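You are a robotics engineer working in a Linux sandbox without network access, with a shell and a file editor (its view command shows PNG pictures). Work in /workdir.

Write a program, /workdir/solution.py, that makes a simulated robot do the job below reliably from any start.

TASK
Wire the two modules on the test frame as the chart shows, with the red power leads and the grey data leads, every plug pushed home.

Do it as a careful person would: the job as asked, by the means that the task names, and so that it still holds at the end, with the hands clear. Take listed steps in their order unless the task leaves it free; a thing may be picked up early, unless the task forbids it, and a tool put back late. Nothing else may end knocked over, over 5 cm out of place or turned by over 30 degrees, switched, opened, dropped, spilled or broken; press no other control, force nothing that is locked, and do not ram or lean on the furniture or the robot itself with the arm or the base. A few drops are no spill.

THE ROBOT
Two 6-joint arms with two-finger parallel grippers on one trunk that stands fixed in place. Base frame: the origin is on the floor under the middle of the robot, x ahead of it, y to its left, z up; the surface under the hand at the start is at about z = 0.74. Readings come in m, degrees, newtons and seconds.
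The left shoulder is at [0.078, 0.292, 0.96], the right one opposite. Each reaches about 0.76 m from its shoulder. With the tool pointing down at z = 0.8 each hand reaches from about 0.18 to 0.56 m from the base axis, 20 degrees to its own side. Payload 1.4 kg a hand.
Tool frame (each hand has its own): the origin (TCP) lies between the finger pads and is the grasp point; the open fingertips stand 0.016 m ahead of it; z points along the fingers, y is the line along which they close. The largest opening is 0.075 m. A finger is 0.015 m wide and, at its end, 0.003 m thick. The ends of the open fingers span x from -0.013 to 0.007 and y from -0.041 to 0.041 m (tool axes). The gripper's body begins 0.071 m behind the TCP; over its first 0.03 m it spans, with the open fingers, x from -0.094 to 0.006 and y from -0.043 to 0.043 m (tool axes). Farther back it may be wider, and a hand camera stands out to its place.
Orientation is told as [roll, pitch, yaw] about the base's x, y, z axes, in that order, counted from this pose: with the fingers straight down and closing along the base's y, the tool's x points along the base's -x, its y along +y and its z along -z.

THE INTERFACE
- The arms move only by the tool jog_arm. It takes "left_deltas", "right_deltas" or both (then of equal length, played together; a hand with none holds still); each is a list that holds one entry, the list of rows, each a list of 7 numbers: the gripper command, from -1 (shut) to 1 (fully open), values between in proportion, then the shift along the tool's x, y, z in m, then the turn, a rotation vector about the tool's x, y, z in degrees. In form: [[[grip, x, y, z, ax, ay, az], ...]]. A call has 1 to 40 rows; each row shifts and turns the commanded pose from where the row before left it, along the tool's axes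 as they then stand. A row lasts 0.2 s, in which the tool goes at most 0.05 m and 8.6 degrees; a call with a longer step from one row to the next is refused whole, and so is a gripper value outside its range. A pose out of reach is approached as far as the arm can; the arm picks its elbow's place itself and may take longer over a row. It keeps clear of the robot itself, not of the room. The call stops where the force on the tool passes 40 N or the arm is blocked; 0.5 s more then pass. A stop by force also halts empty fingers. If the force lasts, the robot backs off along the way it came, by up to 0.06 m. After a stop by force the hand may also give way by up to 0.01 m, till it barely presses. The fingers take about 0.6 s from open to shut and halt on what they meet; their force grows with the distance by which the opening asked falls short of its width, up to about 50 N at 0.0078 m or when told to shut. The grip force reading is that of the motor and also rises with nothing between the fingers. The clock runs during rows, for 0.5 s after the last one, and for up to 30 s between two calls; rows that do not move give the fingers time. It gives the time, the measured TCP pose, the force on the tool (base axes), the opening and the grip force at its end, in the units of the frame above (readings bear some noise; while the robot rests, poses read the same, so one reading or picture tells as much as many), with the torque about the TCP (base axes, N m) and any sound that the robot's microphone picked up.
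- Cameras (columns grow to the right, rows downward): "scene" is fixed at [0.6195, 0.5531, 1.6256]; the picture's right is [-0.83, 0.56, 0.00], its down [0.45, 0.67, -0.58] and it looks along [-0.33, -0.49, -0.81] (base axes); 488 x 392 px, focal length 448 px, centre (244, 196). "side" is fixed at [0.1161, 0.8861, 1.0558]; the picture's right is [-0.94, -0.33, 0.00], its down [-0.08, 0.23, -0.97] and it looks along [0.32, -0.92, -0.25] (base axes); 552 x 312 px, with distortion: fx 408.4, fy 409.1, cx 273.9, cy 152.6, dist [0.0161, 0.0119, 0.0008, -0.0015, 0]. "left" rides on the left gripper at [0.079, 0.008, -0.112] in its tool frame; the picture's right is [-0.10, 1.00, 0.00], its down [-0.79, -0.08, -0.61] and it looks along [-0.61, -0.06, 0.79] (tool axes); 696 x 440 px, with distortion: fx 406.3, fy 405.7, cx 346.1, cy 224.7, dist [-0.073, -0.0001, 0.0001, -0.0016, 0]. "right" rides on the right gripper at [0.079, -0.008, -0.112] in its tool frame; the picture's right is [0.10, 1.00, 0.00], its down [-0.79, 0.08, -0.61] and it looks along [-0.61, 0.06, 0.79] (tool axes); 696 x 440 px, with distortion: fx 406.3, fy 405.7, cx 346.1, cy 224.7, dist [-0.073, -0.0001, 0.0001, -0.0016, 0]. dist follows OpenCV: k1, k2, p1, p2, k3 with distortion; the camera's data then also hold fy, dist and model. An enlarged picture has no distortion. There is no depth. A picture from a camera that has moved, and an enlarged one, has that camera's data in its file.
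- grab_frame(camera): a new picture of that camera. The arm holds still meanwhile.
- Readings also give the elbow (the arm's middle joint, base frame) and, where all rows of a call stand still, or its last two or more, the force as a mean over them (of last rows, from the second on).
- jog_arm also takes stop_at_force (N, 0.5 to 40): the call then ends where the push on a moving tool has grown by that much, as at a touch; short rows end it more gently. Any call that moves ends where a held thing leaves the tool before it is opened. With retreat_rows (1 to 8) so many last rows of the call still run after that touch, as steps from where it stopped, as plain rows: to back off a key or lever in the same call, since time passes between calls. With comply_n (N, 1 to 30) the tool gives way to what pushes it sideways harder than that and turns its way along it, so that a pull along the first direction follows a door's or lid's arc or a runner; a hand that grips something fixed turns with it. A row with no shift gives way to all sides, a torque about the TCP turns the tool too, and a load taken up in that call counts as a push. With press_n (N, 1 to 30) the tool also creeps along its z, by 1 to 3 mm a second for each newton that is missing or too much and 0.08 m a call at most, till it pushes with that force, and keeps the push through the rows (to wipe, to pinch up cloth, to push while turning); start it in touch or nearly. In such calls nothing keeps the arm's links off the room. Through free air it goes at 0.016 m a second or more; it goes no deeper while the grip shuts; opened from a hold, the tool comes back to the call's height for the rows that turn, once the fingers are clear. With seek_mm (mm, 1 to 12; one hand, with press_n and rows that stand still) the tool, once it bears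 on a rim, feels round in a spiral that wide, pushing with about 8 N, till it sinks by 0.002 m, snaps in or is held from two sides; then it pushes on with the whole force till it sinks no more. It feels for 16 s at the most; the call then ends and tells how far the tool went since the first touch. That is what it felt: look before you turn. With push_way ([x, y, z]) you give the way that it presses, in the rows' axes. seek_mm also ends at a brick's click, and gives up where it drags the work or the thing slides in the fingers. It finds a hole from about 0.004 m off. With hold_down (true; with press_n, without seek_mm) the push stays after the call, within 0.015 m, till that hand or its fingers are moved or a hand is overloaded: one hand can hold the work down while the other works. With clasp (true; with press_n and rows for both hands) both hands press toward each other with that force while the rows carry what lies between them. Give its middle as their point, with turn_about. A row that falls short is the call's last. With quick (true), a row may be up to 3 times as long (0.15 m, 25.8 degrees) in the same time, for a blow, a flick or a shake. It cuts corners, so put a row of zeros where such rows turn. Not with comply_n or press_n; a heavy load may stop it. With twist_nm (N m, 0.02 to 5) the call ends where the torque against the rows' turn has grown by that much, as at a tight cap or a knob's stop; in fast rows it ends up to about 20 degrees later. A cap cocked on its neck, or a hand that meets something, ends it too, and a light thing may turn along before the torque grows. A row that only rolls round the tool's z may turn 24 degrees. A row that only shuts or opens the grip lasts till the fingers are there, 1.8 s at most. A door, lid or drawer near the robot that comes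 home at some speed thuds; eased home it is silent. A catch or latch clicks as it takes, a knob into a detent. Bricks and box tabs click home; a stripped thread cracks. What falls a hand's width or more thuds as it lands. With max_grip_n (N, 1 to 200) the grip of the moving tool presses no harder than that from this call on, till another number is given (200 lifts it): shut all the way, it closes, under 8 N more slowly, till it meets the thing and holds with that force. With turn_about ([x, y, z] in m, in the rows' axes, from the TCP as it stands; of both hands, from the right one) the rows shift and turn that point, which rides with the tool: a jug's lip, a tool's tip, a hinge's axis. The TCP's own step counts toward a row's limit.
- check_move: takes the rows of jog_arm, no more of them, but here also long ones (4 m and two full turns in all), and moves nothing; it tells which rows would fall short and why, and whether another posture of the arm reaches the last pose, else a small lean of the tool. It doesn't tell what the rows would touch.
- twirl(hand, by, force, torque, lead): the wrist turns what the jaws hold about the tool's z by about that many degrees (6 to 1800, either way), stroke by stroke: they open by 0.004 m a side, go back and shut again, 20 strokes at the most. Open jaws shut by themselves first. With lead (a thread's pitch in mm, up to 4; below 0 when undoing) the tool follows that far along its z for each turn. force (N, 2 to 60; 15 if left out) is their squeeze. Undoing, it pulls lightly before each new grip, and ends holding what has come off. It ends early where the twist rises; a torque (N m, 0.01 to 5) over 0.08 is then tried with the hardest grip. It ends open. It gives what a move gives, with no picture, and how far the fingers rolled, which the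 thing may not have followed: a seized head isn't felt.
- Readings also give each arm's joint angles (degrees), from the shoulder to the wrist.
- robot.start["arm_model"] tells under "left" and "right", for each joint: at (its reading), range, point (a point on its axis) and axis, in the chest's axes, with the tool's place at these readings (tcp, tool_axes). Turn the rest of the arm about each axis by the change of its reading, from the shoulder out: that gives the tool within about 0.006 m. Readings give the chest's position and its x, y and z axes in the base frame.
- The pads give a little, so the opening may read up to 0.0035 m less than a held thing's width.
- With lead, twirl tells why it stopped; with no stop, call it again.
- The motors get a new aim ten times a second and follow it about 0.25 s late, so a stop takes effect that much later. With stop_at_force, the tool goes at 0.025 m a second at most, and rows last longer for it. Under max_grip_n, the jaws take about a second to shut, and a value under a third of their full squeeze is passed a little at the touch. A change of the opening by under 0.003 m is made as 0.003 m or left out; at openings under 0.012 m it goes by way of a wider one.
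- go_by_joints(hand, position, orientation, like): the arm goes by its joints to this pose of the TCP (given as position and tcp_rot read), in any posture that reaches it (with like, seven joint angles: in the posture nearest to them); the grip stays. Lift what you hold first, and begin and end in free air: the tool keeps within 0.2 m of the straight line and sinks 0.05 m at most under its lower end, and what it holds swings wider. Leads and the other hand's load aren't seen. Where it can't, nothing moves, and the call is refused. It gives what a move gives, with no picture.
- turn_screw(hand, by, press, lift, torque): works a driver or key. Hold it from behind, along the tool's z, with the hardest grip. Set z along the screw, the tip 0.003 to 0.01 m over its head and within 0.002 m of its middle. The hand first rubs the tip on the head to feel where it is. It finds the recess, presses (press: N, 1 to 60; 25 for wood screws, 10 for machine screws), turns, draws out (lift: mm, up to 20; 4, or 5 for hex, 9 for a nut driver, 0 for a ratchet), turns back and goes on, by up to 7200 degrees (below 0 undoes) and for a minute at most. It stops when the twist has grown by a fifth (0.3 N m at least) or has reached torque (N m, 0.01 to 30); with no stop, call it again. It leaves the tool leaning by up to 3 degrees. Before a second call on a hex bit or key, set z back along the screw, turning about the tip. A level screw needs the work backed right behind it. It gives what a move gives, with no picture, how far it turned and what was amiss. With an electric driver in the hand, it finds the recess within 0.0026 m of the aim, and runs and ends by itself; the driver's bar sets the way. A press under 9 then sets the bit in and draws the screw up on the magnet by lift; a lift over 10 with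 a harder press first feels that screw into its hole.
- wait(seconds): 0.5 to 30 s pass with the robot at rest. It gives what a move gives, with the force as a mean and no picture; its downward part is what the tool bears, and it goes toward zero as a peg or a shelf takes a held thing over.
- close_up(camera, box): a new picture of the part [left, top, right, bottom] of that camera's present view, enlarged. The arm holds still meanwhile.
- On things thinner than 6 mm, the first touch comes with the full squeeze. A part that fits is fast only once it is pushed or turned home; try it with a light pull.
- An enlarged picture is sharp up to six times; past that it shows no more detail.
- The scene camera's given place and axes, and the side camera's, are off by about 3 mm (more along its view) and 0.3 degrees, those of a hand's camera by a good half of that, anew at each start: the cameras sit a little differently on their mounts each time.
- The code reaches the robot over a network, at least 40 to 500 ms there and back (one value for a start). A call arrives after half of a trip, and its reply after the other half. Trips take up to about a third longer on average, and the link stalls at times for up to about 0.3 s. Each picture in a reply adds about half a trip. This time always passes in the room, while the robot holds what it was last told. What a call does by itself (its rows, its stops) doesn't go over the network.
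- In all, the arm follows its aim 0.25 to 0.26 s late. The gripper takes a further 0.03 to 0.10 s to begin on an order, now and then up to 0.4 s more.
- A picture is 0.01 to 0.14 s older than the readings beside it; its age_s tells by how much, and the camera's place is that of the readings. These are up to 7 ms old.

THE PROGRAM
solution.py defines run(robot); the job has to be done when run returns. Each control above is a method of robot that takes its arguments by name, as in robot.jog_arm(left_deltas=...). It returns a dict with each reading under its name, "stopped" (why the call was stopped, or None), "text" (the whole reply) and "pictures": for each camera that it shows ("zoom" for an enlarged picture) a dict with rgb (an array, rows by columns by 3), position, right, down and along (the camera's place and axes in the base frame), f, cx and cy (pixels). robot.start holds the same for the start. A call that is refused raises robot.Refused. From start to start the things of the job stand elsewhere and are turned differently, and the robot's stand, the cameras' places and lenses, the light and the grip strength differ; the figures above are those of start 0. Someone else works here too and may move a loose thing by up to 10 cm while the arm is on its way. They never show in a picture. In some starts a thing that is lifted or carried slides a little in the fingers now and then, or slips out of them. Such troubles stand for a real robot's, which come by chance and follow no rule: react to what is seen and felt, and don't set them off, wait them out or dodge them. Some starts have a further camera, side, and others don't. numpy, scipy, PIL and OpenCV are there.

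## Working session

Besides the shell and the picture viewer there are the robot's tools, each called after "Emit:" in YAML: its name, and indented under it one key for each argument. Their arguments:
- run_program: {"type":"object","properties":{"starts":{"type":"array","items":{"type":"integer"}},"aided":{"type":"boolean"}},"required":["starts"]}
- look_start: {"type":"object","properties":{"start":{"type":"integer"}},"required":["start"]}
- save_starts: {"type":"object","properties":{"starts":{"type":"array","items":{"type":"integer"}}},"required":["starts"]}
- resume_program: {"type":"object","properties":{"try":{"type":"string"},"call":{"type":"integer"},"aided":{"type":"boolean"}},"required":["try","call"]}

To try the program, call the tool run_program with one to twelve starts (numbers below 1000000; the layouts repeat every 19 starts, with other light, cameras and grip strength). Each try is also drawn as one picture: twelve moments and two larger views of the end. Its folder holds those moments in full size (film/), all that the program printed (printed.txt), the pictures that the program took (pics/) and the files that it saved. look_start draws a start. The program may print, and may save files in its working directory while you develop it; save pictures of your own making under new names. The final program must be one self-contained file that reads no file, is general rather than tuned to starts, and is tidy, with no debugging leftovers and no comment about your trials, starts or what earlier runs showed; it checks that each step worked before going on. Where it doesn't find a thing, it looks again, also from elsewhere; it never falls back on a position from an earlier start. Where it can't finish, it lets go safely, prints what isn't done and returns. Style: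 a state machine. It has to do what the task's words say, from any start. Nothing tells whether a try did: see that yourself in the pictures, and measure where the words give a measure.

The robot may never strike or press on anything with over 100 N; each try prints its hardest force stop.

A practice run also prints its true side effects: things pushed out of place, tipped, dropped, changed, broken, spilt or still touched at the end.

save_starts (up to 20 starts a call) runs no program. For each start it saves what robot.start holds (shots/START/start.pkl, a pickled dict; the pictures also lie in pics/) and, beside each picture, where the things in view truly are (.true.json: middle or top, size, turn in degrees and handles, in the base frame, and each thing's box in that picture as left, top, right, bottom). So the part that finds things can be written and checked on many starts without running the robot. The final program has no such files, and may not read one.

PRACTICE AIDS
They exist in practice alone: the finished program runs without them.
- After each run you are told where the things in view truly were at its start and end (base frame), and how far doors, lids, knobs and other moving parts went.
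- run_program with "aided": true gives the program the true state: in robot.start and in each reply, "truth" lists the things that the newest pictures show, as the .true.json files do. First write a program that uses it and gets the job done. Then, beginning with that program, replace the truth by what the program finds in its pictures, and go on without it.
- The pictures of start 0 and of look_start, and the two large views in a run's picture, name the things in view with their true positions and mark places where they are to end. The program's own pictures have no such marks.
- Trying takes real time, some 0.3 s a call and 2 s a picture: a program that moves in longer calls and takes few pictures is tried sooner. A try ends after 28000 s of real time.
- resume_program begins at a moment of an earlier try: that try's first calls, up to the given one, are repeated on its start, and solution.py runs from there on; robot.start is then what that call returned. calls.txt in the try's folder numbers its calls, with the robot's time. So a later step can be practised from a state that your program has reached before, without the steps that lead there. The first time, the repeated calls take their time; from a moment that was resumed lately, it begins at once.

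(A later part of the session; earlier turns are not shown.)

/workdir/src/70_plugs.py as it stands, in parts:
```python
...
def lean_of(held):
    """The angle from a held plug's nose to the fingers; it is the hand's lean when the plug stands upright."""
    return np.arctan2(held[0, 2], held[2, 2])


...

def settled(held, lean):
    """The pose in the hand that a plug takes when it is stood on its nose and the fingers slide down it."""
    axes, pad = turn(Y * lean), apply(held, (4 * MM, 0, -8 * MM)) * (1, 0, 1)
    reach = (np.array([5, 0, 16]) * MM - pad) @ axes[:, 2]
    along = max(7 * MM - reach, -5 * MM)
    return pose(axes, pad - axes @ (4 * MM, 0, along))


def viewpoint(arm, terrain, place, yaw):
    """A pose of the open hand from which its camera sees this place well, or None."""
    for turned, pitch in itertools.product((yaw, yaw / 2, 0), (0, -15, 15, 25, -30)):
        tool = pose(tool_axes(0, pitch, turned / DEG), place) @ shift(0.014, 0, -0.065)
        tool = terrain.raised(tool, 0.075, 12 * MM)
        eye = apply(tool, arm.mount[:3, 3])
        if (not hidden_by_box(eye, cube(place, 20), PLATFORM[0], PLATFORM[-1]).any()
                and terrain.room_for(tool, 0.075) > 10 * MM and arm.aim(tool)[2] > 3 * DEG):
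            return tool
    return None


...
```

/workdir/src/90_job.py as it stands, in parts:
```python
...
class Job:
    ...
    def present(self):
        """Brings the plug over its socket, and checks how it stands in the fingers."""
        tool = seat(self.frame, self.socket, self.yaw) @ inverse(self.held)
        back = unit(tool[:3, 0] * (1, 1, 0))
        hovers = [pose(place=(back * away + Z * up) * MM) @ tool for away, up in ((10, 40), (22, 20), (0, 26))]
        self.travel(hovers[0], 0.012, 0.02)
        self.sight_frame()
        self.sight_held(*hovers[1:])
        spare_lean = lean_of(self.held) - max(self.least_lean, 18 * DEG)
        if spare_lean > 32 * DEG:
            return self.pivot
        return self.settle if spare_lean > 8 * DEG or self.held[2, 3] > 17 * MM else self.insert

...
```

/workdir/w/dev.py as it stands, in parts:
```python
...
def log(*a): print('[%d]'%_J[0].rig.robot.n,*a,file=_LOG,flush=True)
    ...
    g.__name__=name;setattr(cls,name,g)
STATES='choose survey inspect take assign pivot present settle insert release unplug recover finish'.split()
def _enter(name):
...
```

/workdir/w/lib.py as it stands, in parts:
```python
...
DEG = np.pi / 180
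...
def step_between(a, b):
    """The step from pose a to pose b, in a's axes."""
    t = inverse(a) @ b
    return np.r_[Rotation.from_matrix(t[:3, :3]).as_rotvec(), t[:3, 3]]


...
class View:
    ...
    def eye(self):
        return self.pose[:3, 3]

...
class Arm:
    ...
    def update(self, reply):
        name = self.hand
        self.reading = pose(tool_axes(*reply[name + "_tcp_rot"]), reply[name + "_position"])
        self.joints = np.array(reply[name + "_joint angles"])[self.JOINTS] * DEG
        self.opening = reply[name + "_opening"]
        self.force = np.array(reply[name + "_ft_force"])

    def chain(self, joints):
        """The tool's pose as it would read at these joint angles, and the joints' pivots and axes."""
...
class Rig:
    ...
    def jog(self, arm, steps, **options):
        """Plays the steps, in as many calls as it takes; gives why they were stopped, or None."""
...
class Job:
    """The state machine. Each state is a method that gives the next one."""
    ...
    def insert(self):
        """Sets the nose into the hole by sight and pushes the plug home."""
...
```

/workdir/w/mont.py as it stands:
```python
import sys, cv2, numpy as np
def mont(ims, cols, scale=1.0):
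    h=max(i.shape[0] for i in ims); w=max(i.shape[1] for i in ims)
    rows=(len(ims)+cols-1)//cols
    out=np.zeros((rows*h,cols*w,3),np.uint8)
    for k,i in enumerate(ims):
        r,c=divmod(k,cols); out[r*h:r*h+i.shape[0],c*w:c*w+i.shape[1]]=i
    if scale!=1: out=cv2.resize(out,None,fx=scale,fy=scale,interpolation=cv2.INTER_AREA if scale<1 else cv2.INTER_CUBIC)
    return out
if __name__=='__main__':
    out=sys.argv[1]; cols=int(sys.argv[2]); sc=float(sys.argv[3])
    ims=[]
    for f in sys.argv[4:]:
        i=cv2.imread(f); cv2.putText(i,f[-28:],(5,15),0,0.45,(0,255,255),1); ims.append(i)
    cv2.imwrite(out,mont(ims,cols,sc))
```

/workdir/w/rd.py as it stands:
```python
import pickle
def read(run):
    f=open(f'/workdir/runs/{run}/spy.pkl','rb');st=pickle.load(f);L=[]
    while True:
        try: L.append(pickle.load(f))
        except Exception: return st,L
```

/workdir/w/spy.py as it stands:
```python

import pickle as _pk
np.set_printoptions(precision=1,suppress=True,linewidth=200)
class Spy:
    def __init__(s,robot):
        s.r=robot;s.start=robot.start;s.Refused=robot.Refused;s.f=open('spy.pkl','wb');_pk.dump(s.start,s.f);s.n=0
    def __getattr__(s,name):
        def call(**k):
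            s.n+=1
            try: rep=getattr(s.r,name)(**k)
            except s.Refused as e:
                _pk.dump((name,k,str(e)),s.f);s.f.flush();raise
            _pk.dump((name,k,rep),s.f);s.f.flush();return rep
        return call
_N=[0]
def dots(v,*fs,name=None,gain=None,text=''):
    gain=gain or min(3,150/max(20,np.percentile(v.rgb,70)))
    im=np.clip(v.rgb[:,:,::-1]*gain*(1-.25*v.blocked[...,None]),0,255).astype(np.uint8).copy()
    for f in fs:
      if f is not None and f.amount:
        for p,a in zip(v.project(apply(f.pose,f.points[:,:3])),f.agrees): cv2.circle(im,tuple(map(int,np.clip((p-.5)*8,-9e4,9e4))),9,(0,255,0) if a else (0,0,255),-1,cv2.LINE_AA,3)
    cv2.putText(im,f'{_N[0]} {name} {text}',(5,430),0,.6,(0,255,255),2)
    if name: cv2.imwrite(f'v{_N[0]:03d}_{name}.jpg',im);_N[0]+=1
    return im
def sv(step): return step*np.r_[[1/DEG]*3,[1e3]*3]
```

```bash
cd /workdir; grep -E ' at ' runs/040_start0/log.txt | cut -c1-190; python3 - <<'E'
import sys;sys.path.insert(0,'w')
import numpy as np
from rd import read
s,L=read('035_start0')
for i,(n,k,rep) in enumerate(L):
    c=i+63
    if isinstance(rep,dict) and (rep.get('heard') or 188<c<197): print(c,n,rep.get('heard'),rep.get('left_position'),rep.get('left_tcp_rot'),rep.get('left_ft_force'),rep.get('left_opening'),[t['centre'] for t in rep.get('truth',[]) if t['name']=='data plug' and t['centre'][1]>0])
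E
python3 w/mont.py w/a.png 4 0.6 $(ls runs/040_start0/v*_side.jpg | sed -n '1p;3p;5p;7p;9p;11p;13p;14p;15p;16p;17p;18p')
```

```text
[209]   before   at [ 44.4 133.9  49.5] wind [-19.9  -0.6 -18.2] [-0.5  0.2  1.6] pitch -45 open 19.0 lean 86 [9.4 9.6] hinge [-2.2  2.3]
[213]   station  at [ 39.9 132.1  47.7] wind [ 4.2  1.1 -0.8] [ 3.5 -0.6 -1.6] pitch -46 open 19.6 lean 86 [ 9.2 10.1] hinge [-2.3  2.8]
[215]   station  at [ 38.1 131.6  50. ] wind [10.5  2.9 -2.4] [ 2.7  0.2 -2.4] pitch -47 open 19.6 lean 83 [ 8.8 10.8] hinge [-2.3  2.8]
[217]   station  at [ 35.5 131.3  50.3] wind [19.   5.1 -4. ] [2.1 0.6 1.4] pitch -47 open 19.6 lean 79 [ 7.2 11.5] hinge [-3.3  2.8]
[219]   station  at [ 31.8 131.4  48.4] wind [27.2  7.3 -5.6] [ 6.3 -0.4  2.1] pitch -47 open 19.6 lean 71 [ 6.2 12.9] hinge [-3.1  2.8]
[221]   station  at [ 25.3 131.8  42.9] wind [34.1  9.2 -7.7] [5.8 0.7 1. ] pitch -46 open 19.6 lean 57 [ 1.9 15. ] hinge [-4.7  3.1]
[223]   station  at [ 23.2 132.3  35.8] wind [36.2  9.9 -7.5] [5.1 0.3 4.4] pitch -37 open 19.6 lean 49 [ 0.  16.4] hinge [-4.9  3.6]
[225]   station  at [ 21.7 132.9  34.9] wind [36.5 10.3 -6.5] [3.6 0.2 3.7] pitch -28 open 19.6 lean 43 [-2.5 17.6] hinge [-6.   4.4]
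[227]   station  at [ 21.9 132.7  35.4] wind [37.6 10.6 -5.8] [4.1 0.3 2.9] pitch -20 open 19.6 lean 38 [-2.5 18.7] hinge [-4.8  5.2]
[229]   station  at [ 23.5 132.6  34.7] wind [40.7 11.1 -5.8] [ 5.7 -0.8  2.2] pitch -11 open 19.6 lean 35 [-2.9 18.5] hinge [-4.5  5. ]
[231]   station  at [ 20.1 133.3  35.6] wind [40.9 10.6 -5.1] [4.3 0.1 2. ] pitch -3 open 19.8 lean 33 [-9.2 21.4] hinge [-10.3   7.8]
[233]   station  at [ 20.4 133.3  35.7] wind [42.  10.4 -3.5] [ 7.  -0.4  5.7] pitch 6 open 19.8 lean 26 [-10.5  19.2] hinge [-10.    5.5]
[235]   station  at [ 20.5 133.1  36.5] wind [43.1 10.3 -7.9] [ 6.1 -0.3 -0.9] pitch 6 open 19.8 lean 26 [-10.4  20. ] hinge [-10.    6.4]
[237]   back     at [ 25.7 132.3  37.4] wind [1.9 0.9 1.1] [-4.6  1.7  1.4] pitch 5 open 19.8 lean 30 [-6.3 20.3] hinge [-6.6  6.7]
[239]   tight    at [ 25.2 132.2  37.5] wind [1.5 1.  1.3] [-1.3  0.6  0.4] pitch 5 open 19.0 lean 30 [-6.7 20.4] hinge [-7.   6.8]
[241]   lifted   at [ 27.4 131.9  81.7] wind [0.5 1.2 0.3] [ 0.4  0.7 -0.8] pitch 5 open 19.0 lean 30 [-6.6 20.6] hinge [-6.9  6.9]
[244]   grip8    at [ 27.5 132.3  82.4] wind [0.6 0.9 1. ] [-0.5  0.2 -1.3] pitch 6 open 19.6 lean 29 [-6.4 20.3] hinge [-6.7  6.6]
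[247]   grip4    at [ 27.4 131.7  82.5] wind [0.4 1.4 1.1] [ 1.2 -0.7 -1.6] pitch 5 open 19.8 lean 30 [-6.6 20.4] hinge [-6.9  6.7]
[250]   grip1    at [ 27.4 131.5  83.4] wind [0.2 1.6 2. ] [ 3.5 -0.6  0.4] pitch 5 open 19.8 lean 30 [-6.5 20.3] hinge [-6.8  6.7]
73 jog_arm snap [0.2201, 0.3433, 1.0179] [-1.2, 0.1, 3.7] [0.5, 0.1, 0.1] 0.0 []
154 jog_arm snap [0.22, 0.3433, 1.0179] [-1.2, 0.2, 3.7] [0.5, 0.5, -0.4] 0.0 []
165 jog_arm pop [0.3698, -0.019, 0.8221] [0.8, -16.2, 2.9] [1.2, -0.3, -2.7] 0.0252 []
189 jog_arm snap [0.4634, 0.1752, 0.7889] [-0.9, -14.7, 3.1] [-7.5, 2.7, 28.3] 0.0252 [[0.472, 0.17, 0.789]]
190 jog_arm None [0.4651, 0.1749, 0.7934] [-1.1, -15.0, 3.2] [-3.7, 0.9, 6.0] 0.0252 [[0.472, 0.17, 0.789]]
191 close_up None None None None None [[0.472, 0.17, 0.789]]
192 jog_arm None [0.4642, 0.1753, 0.7904] [-1.0, -14.6, 3.1] [-3.1, 0.9, 0.0] 0.042 [[0.472, 0.17, 0.789]]
193 jog_arm None [0.4314, 0.1747, 0.8235] [-1.3, -14.9, 3.1] [5.6, 0.3, -2.6] 0.042 [[0.472, 0.17, 0.789]]
194 jog_arm None [0.2228, 0.3163, 1.0043] [0.0, 6.9, 3.7] [1.5, -0.1, 0.3] 0.0 [[0.472, 0.17, 0.789]]
195 grab_frame None None None None None [[0.472, 0.17, 0.789]]
196 close_up None None None None None [[0.472, 0.17, 0.789]]
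449 jog_arm snap [0.3569, 0.1246, 0.7892] [1.2, -30.6, 2.1] [-14.2, 2.6, 32.0] 0.019 [[0.472, 0.17, 0.789]]
```

View /workdir/w/a.png

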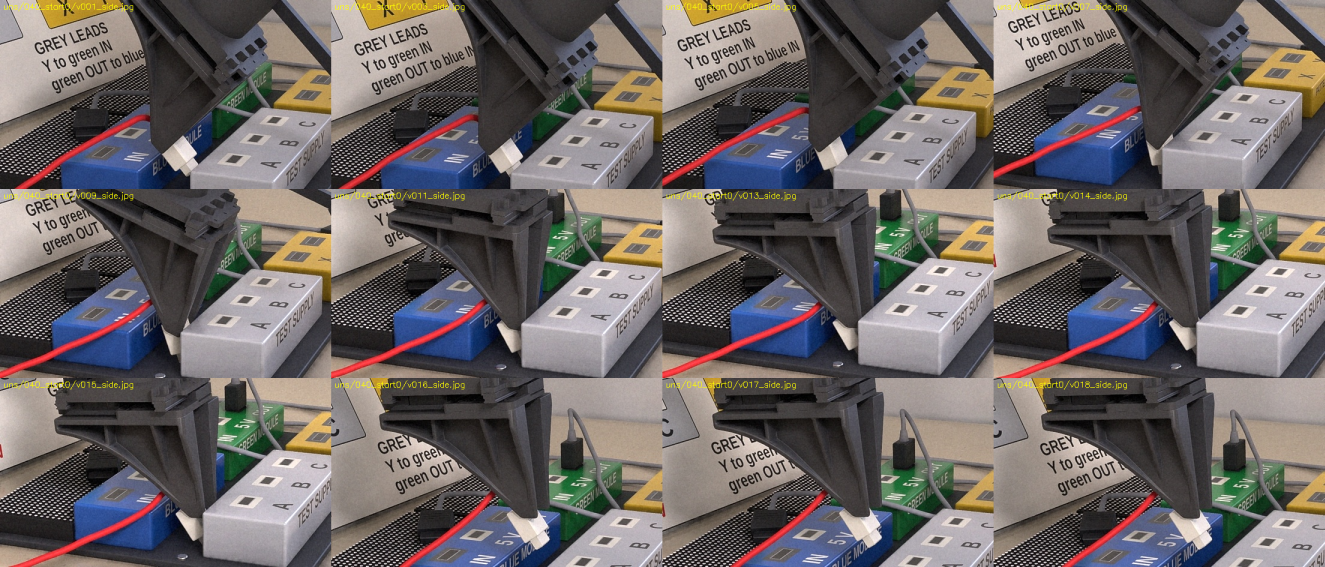

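```bash
cd /workdir; cat > w/x3.py <<'E'

def insert(self):
    r=_ins(self)
    rig,arm=self.rig,self.arm
    log('result',r.__name__)
    def state():
        rep=rig.robot.wait(seconds=1);arm.update(rep)
        _,p,a=arm.chain(arm.joints);J=np.c_[a,np.cross(a,arm.reading[:3,3]-p)]
        return arm.joints.copy(),J@np.r_[rep[arm.hand+'_ft_torque'],arm.force],arm.force.copy()
    np.set_printoptions(precision=2)
    for j,amp in enumerate((.8,.5,.5,6,6,0)):
        if not amp: continue
        q0=arm.joints.copy();prev=0;S=[]
        for d in (0,1,2,1,0,-1,0) if j in (1,2) else (0,1,2,0,-1,-2,0):
            sign=1 if j not in (1,2) else -np.sign((arm.chain(q0+np.eye(6)[j]*.01)[0]-arm.chain(q0)[0])[2,3])
            P=[arm.chain(q0+np.eye(6)[j]*sign*amp*DEG*x)[0] for x in np.linspace(prev,d,5)];prev=d
            st=rig.jog(arm,[step_between(a,b) for a,b in zip(P,P[1:])])
            q,t,f=state();log('j',j,'cmd %.1f'%(sign*amp*d),'dq',(q-q0)/DEG,'tau',t,'F',f,st or '')
    return None
_ins=Job.insert;Job.insert=insert
E
EXTRA=w/x3.py w/b 032_start0 62
```

```text
(no output)
```

Emit:
resume_program:
  try: "032_start0"
  call: 62

```text
start 0: the program ran to its end; ended at 6096 s after 4309 calls; force stops 0; side effects: tw grey1 a is still touched; tw grey1 is still touched; picture: runs/041_start0/film.png
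truly, at the start (base frame, m): red power lead middle [0.411, 0.375, 0.743]; power plug middle [0.296, 0.388, 0.746], turned -86.0 degrees; power plug middle [0.299, 0.346, 0.746], turned -86.0 degrees; red power lead middle [0.39, 0.228, 0.743]; power plug middle [0.293, 0.249, 0.746], turned -116.0 degrees; power plug middle [0.274, 0.212, 0.746], turned -116.0 degrees; grey data lead middle [0.495, -0.204, 0.743]; data plug middle [0.387, -0.182, 0.746], turned -99.0 degrees; data plug middle [0.381, -0.223, 0.746], turned -99.0 degrees; grey data lead middle [0.336, -0.208, 0.744]; data plug middle [0.247, -0.153, 0.746], turned -64.0 degrees; data plug middle [0.266, -0.19, 0.746], turned -64.0 degrees; wiring chart middle [0.71, -0.032, 0.873], turned -102.0 degrees
truly, at the end (base frame, m): red power lead middle [0.411, 0.375, 0.743]; power plug middle [0.296, 0.388, 0.746], turned -86.0 degrees; power plug middle [0.299, 0.346, 0.746], turned -86.0 degrees; red power lead middle [0.39, 0.228, 0.743]; power plug middle [0.293, 0.249, 0.746], turned -116.0 degrees; power plug middle [0.274, 0.212, 0.746], turned -116.0 degrees; grey data lead middle [0.489, -0.232, 0.743]; data plug middle [0.387, -0.18, 0.746], turned -114.0 degrees; data plug middle [0.381, -0.219, 0.746], turned -121.0 degrees; grey data lead middle [0.485, -0.17, 0.762]; data plug middle [0.446, -0.088, 0.794], turned -88.0 degrees; data plug middle [0.399, -0.147, 0.746], turned -68.0 degrees; wiring chart middle [0.71, -0.032, 0.873], turned -102.0 degrees; relay middle [0.355, 0.545, 0.752], turned -89.0 degrees; fuse middle [0.275, 0.595, 0.752], turned -87.0 degrees; fuse middle [0.275, 0.65, 0.752], turned -91.0 degrees
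```

```bash
cd /workdir; rm -rf runs/041_start0/v*.jpg runs/041_start0/state*.pkl runs/041_start0/spy.pkl runs/041_start0/pics; python3 - <<'E'
j=open('src/90_job.py').read()
a=j.index('        spare_lean = lean_of'); b=j.index('    def insert(self)')
j=j[:a]+'''        return self.pivot if lean_of(self.held) > max(self.least_lean + 12 * DEG, 42 * DEG) else self.insert

'''+j[b:]
open('src/90_job.py','w').write(j)
p=open('src/70_plugs.py').read()
p=p[:p.index('def settled')]+p[p.index('def viewpoint'):]
open('src/70_plugs.py','w').write(p)
s=open('w/spy.py').read()
s=s.replace("            s.n+=1\n","            s.n+=1;s.made=s.__dict__.get('made',0)+1\n            if s.made>LIMIT: raise SystemError('call limit')\n").replace("class Spy:","LIMIT=1500\nclass Spy:")
open('w/spy.py','w').write(s)
E
sed -i "s/present settle insert/present insert/" w/dev.py; echo "LIMIT=150" >> w/x3.py; EXTRA=w/x3.py w/b 032_start0 62; df -h . | tail -1; du -sh runs
```

```text
/dev/vda        252G  4.0G   78G   5% /
2.3G	runs
```

Emit:
resume_program:
  try: "032_start0"
  call: 62

```text
start 0: the program ran to its end; ended at 232 s after 84 calls; force stops 0; side effects: tw grey1 a is still touched; tw grey1 is still touched; picture: runs/042_start0/film.png
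truly, at the start (base frame, m): red power lead middle [0.411, 0.375, 0.743]; power plug middle [0.296, 0.388, 0.746], turned -86.0 degrees; power plug middle [0.299, 0.346, 0.746], turned -86.0 degrees; red power lead middle [0.39, 0.228, 0.743]; power plug middle [0.293, 0.249, 0.746], turned -116.0 degrees; power plug middle [0.274, 0.212, 0.746], turned -116.0 degrees; grey data lead middle [0.495, -0.204, 0.743]; data plug middle [0.387, -0.182, 0.746], turned -99.0 degrees; data plug middle [0.381, -0.223, 0.746], turned -99.0 degrees; grey data lead middle [0.336, -0.208, 0.744]; data plug middle [0.247, -0.153, 0.746], turned -64.0 degrees; data plug middle [0.266, -0.19, 0.746], turned -64.0 degrees; wiring chart middle [0.71, -0.032, 0.873], turned -102.0 degrees
truly, at the end (base frame, m): red power lead middle [0.411, 0.375, 0.743]; power plug middle [0.296, 0.388, 0.746], turned -86.0 degrees; power plug middle [0.299, 0.346, 0.746], turned -86.0 degrees; red power lead middle [0.39, 0.228, 0.743]; power plug middle [0.293, 0.249, 0.746], turned -116.0 degrees; power plug middle [0.274, 0.212, 0.746], turned -116.0 degrees; grey data lead middle [0.496, -0.201, 0.743]; data plug middle [0.386, -0.168, 0.746], turned -105.0 degrees; data plug middle [0.391, -0.2, 0.746], turned -117.0 degrees; grey data lead middle [0.448, -0.17, 0.767]; data plug middle [0.472, -0.09, 0.789], turned -90.0 degrees; data plug middle [0.334, -0.169, 0.746], turned -51.0 degrees; wiring chart middle [0.71, -0.032, 0.873], turned -102.0 degrees; hub board middle [0.435, 0.625, 0.75], turned -87.0 degrees
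```

```bash
cd /workdir; grep -v '  frame' $(ls -d runs/* | tail -1)/log.txt | cut -c1-170
```

```text
[62] present right green OUT
[69]   plug 1 [471.2 -92.3 816. ] [172.5  80.6  -8. ] 0.96 79 0.3s
[69]   held lean 28.6 [-7.6 -0.2 18.3] open 25.0
[69] insert right green OUT
[72]   miss [  0.    0.2  -0.2  -1.3  -0.1 -10.5] [-4.7 -2.7  0.9]
[73]   jog {'press_n': 30} [-9.5 -4.  27.6] 25.0 snap 
[75]   miss [ 0.4 -0.4 -0.1 -1.9  0.1  0.7] [-3.5 -0.7  3.8]
[75] result release
[77] j 0 cmd 0.0 dq [ 0.   0.  -0.1  0.   0.   0. ] tau [ 0.07 -0.73  0.21  0.39  0.07 -0.02] F [-2.4 -1.   2.5] 
[79] j 0 cmd 0.8 dq [ 0.6  0.1 -0.2  0.2  0.4  0.1] tau [-1.02 -0.87  0.53  0.64  0.4  -0.06] F [-2.6 -3.8  3.2] 
[81] j 0 cmd 1.6 dq [1.4 0.1 0.  0.  2.  0.2] tau [-2.13 -0.7  -0.06  0.22  0.76 -0.17] F [ 1.3 -4.6  2.2] 
[83] j 0 cmd 0.0 dq [ 0.1 -0.1  0.1  0.   0.1 -0.3] tau [ 0.46 -1.75 -1.57 -0.61  0.    0.08] F [1.  1.8 3.4] 
[85] j 0 cmd -0.8 dq [-0.5  0.  -0.2  0.3 -1.  -0.1] tau [ 1.3  -2.61 -1.84 -0.53 -0.31  0.1 ] F [-0.8  2.8  5.7] 
[87] j 0 cmd -1.6 dq [-1.3 -0.2  0.   0.1 -2.4  0.1] tau [ 1.73 -1.99 -1.28 -0.28 -0.42  0.04] F [-1.7  3.3  4.6] 
[89] j 0 cmd 0.0 dq [-0.2 -0.1  0.   0.2 -1.   0.2] tau [-0.09 -1.68 -1.25 -0.35  0.06  0.02] F [0.8 0.2 3.7] 
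[91] j 1 cmd 0.0 dq [ 0.   0.   0.  -0.1  0.   0. ] tau [-0.15 -1.74 -1.58 -0.61  0.04  0.06] F [1.8 0.6 3.4] 
[93] j 1 cmd 0.5 dq [ 0.1  0.   0.3 -0.4  0.5  0. ] tau [ 0.24 -3.67 -1.92 -0.2   0.12 -0.03] F [-1.5 -0.2  9. ] 
[94]   jog {} [-3.7 -0.8 16. ] 25.0 snap 
[95] j 1 cmd 1.0 dq [ 0.1  0.3 -0.2  0.   0.7 -0.1] tau [ 0.61 -6.22 -2.8   0.    0.13  0.  ] F [-4.4 -0.7 15.8] 
[97] j 1 cmd 0.5 dq [ 0.2  0.4 -0.4  0.3  0.8 -0.1] tau [ 0.44 -4.14 -2.23 -0.28  0.05  0.02] F [-1.7  0.2 10. ] 
[99] j 1 cmd 0.0 dq [ 0.2  0.2 -0.1 -0.1  0.9 -0.1] tau [ 0.14 -1.59 -0.28  0.33  0.06 -0.  ] F [-2.6 -0.9  4.6] 
[101] j 1 cmd -0.5 dq [ 0.2  0.   0.  -0.2  0.9 -0.1] tau [-0.06  1.16  1.39  0.67 -0.01 -0.07] F [-2.1 -1.3 -1.8] 
[103] j 1 cmd 0.0 dq [ 0.2  0.1  0.  -0.1  0.8 -0.1] tau [ 0.16 -1.1  -0.32  0.12  0.04 -0.05] F [-1.4 -0.4  3. ] 
[105] j 2 cmd 0.0 dq [0. 0. 0. 0. 0. 0.] tau [-0.09 -0.6   0.12  0.29  0.11 -0.03] F [-1.6 -1.   2. ] 
[107] j 2 cmd 0.5 dq [ 0.1 -0.2  0.5 -0.6  0.1  0. ] tau [ 0.15 -3.   -2.36 -0.78  0.13  0.03] F [1.4 1.1 6.3] 
[109] j 2 cmd 1.0 dq [ 0.  -0.4  1.  -1.3  0.1  0. ] tau [ 0.28 -2.27 -1.35 -0.28  0.05 -0.02] F [-0.6  0.3  5.3] 
[111] j 2 cmd 0.5 dq [ 0.  -0.1  0.5 -0.6  0.1  0. ] tau [ 0.44 -2.81 -1.91 -0.5   0.02 -0.01] F [0.  1.  6.3] 
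[113] j 2 cmd 0.0 dq [ 0.   0.   0.  -0.1  0.   0.1] tau [-0.35 -1.01  0.58  0.76  0.24 -0.05] F [-3.8 -2.7  3.8] 
[115] j 2 cmd -0.5 dq [-0.1  0.2 -0.6  0.6 -0.2 -0.1] tau [-0.48 -0.34  0.96  0.86  0.22 -0.09] F [-3.4 -2.9  2.3] 
[117] j 2 cmd 0.0 dq [ 0.   0.   0.   0.  -0.1 -0.1] tau [-0.14 -1.77 -0.73  0.06  0.15 -0.03] F [-1.1 -0.9  4.6] 
[119] j 3 cmd 0.0 dq [ 0.   0.  -0.1  0.   0.   0. ] tau [ 0.22 -1.77 -0.73  0.06  0.01  0.  ] F [-1.5 -0.2  4.6] 
[121] j 3 cmd 6.0 dq [-0.1  0.  -0.1  0.6 -0.1  0. ] tau [ 0.28  0.05 -0.79 -0.72 -0.07  0.02] F [ 2.3  1.7 -1.5] 
[123] j 3 cmd 12.0 dq [ 0.1  0.1 -0.3  1.3  0.   0.3] tau [-0.6  -0.85 -3.33 -2.46  0.17  0.  ] F [ 9.9  3.1 -2.3] 
[125] j 3 cmd 0.0 dq [ 0.   0.  -0.2  0.1 -0.1  0.3] tau [-0.1  -0.35  0.69  0.62  0.07 -0.04] F [-3.  -1.8  1.9] 
[127] j 3 cmd -6.0 dq [ 0.  -0.1  0.3 -0.7  0.  -0.1] tau [ 0.27 -2.11 -0.24  0.63  0.   -0.  ] F [-3.8 -1.1  6.6] 
[128]   jog {} [-17.8  -9.9   9. ] 25.0 snap 
[129] j 3 cmd -12.0 dq [ 0.  -0.1  0.3 -1.2  0.  -0.4] tau [ 0.15 -1.06  3.71  3.26  0.02 -0.17] F [-14.8  -7.1   8.4] 
[131] j 3 cmd 0.0 dq [ 0.   0.1 -0.2  0.1  0.  -0.3] tau [-0.12 -2.33 -1.34 -0.2   0.15 -0.06] F [-0.2 -0.5  5.6] 
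[133] j 4 cmd 0.0 dq [0. 0. 0. 0. 0. 0.] tau [ 0.38 -2.09 -1.23 -0.2  -0.05 -0.03] F [-0.6  0.5  5. ] 
[135] j 4 cmd 6.0 dq [ 0.3 -0.1  0.3 -0.3  1.8  0.8] tau [ 2.52 -1.1  -1.01 -0.41 -1.07  0.19] F [-1.7  5.1  2.1] 
[137] j 4 cmd 12.0 dq [ 0.6  0.   0.2 -0.3  3.1  1.1] tau [ 4.17 -0.28 -0.17 -0.02 -1.83  0.08] F [-4.4  7.1  0.7] 
[139] j 4 cmd 0.0 dq [ 0.1  0.1 -0.3  0.4  0.6  0.8] tau [-0.18 -0.76  0.03  0.25  0.13 -0.01] F [-1.6 -1.2  2.3] 
[141] j 4 cmd -6.0 dq [-0.2  0.  -0.2  0.3 -1.6 -0.1] tau [-1.18 -2.53 -1.47 -0.24  0.84 -0.06] F [ 0.8 -2.1  6. ] 
[143] j 4 cmd -12.0 dq [-0.6  0.  -0.2  0.4 -3.3 -0.9] tau [-3.61 -2.7  -0.73  0.32  1.92 -0.18] F [ 0.3 -8.   7.3] 
[145] j 4 cmd 0.0 dq [-0.1  0.1 -0.3  0.4 -0.3 -0.3] tau [ 0.01 -2.03 -0.41  0.39  0.11 -0.05] F [-2.9 -1.5  5.8] 
```

```bash
cd /workdir; for r in 035_start0 039_start0 040_start0 042_start0; do echo $r; ls -l --time-style=full-iso runs/$r | awk '{print $7,$9}' | sort | sed -n '2,4p;$p' | cut -c1-8,19-; done; head -5 runs/042_start0/calls.txt; ls runs/042_start0/pics | wc -l; ls -l --time-style=full-iso runs/005_start*/printed.txt runs/005_start*/solution.py | awk '{print $7,$9}'; nproc; uptime
```

```text
035_start0
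00:00:00 calls.txt
00:00:00 film.png
13:13:11 solution.py
13:32:48 film
039_start0
00:00:00 calls.txt
00:00:00 film.png
13:52:52 solution.py
14:44:13 film
040_start0
00:00:00 calls.txt
00:00:00 film.png
14:57:23 solution.py
15:00:08 film
042_start0
00:00:00 calls.txt
00:00:00 film.png
18:11:34 solution.py
18:17:34 film
1 2.5 s jog_arm
2 5.2 s jog_arm
3 5.4 s grab_frame
4 5.8 s close_up
5 7.5 s jog_arm
14
11:00:58.463393080 runs/005_start1/printed.txt
11:00:58.152621727 runs/005_start1/solution.py
11:00:58.221314427 runs/005_start13/printed.txt
11:00:57.763299615 runs/005_start13/solution.py
11:00:58.290892295 runs/005_start14/printed.txt
11:00:57.911028969 runs/005_start14/solution.py
11:01:09.975579267 runs/005_start15/printed.txt
11:01:09.649071969 runs/005_start15/solution.py
11:01:08.916222900 runs/005_start16/printed.txt
11:01:08.623886477 runs/005_start16/solution.py
11:01:10.145313891 runs/005_start3/printed.txt
11:01:09.813413721 runs/005_start3/solution.py
11:01:09.019436383 runs/005_start5/printed.txt
11:01:08.733041320 runs/005_start5/solution.py
11:00:58.819658693 runs/005_start7/printed.txt
11:00:58.520734710 runs/005_start7/solution.py
2
 18:17:44 up  7:38,  0 users,  load average: 0.01, 0.06, 0.03
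```

```bash
cd /workdir; python3 - <<'E'
import pickle,glob,cv2,numpy as np
ims=[]
for r in ['003_start0','003_start4','003_start9']+['005_start%d'%k for k in (1,3,5,7,13,14,15,16)]:
    L=pickle.load(open('runs/%s/log.pkl'%r,'rb'))
    O=[d for d in L if d['tag']=='over']
    if r in('003_start0','005_start1'): print(r,[(d['tag'],d['cam'],d['box']) for d in L], O[0].keys(), O[0]['st'].keys() if isinstance(O[0]['st'],dict) else O[0]['st'])
    if r=='005_start1':
        for d in O: print(d['cam'],np.round(d['pic']['position'],3),np.round(d['pic']['along'],2))
    if r[:3]=='005' and r[9:] in ('1','5','13','16'): ims+=[cv2.resize(d['pic']['rgb'][:,:,::-1],None,fx=.55,fy=.55,interpolation=cv2.INTER_AREA) for d in O[:4]]
while len(ims)%4: ims.append(ims[0]*0)
cv2.imwrite('w/a.png',np.vstack([np.hstack(ims[k:k+4]) for k in range(0,len(ims),4)]))
E
ls runs/035_start0/*over* runs/035_start0/*scene*
```

```text
runs/035_start0/v004_over.jpg
runs/035_start0/v005_scene.jpg
runs/035_start0/v034_over.jpg
runs/035_start0/v035_scene.jpg
runs/035_start0/v091_over.jpg
runs/035_start0/v092_scene.jpg
runs/035_start0/v095_scene.jpgTraceback (most recent call last):
  File "<stdin>", line 6, in <module>
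IndexError: list index out of range
```

View /workdir/w/a.png

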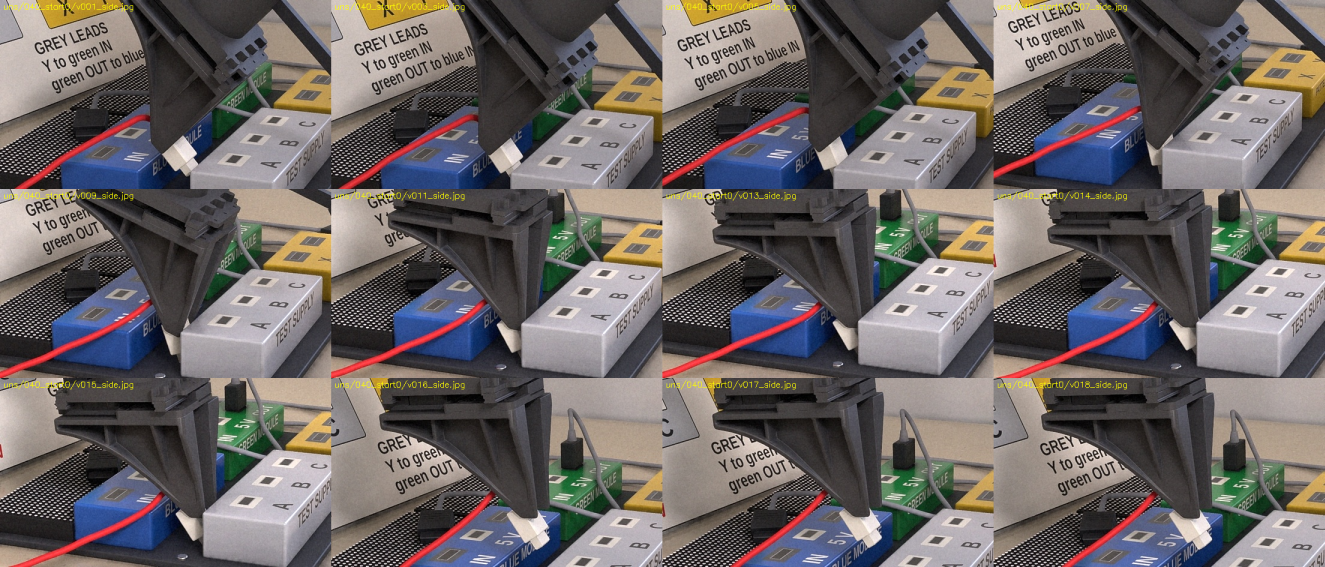

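```bash
cd /workdir; python3 - <<'E'
import pickle,glob,cv2,numpy as np
ims=[]
for r in ['003_start0','005_start1']:
    L=pickle.load(open('runs/%s/log.pkl'%r,'rb'))
    print(r,[(d['tag'],d['cam']) for d in L])
for r in ['005_start%d'%k for k in (1,5,13,16)]:
    L=pickle.load(open('runs/%s/log.pkl'%r,'rb'))
    O=[d for d in L if d['tag']=='over']
    if r=='005_start1':
        print(O[0].keys(), list(O[0]['st'])[:8])
        for d in O: print(d['cam'],np.round(d['pic']['position'],3),np.round(d['pic']['along'],2))
    ims+=[cv2.resize(d['pic']['rgb'][:,:,::-1],None,fx=.55,fy=.55,interpolation=cv2.INTER_AREA) for d in O[:4]]
while len(ims)%4: ims.append(ims[0]*0)
cv2.imwrite('w/a.png',np.vstack([np.hstack(ims[k:k+4]) for k in range(0,len(ims),4)]))
E
```

```text
003_start0 [('', 'scene'), ('', 'scene'), ('', 'side'), ('', 'side'), ('', 'left'), ('', 'left'), ('', 'left'), ('', 'left'), ('', 'left'), ('', 'left'), ('', 'left'), ('', 'left'), ('', 'left'), ('', 'left'), ('', 'left'), ('', 'left'), ('', 'left'), ('', 'left'), ('', 'left'), ('', 'left'), ('', 'right'), ('', 'right'), ('', 'right'), ('', 'right'), ('', 'right'), ('', 'right'), ('', 'right'), ('', 'right'), ('', 'right'), ('', 'right'), ('', 'right'), ('', 'right'), ('', 'right'), ('', 'right'), ('', 'right'), ('', 'right')]
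005_start1 [('fixed', 'scene'), ('fixed', 'side'), ('fing', 'left'), ('over', 'left'), ('over', 'left'), ('frame', 'left'), ('fing', 'right'), ('over', 'right'), ('over', 'right'), ('frame', 'right')]
dict_keys(['cam', 'box', 'pic', 'st', 'truth', 'tag']) ['stopped', 'text', 'clock', 'left_position', 'left_tcp_rot', 'left_ft_force', 'left_ft_torque', 'left_opening']
left [0.189 0.338 1.119] [ 0.46 -0.06 -0.88]
left [0.24  0.338 1.11 ] [ 0.65 -0.06 -0.76]
right [ 0.187 -0.336  1.124] [ 0.45  0.06 -0.89]
right [ 0.24  -0.336  1.106] [ 0.67  0.06 -0.74]
```

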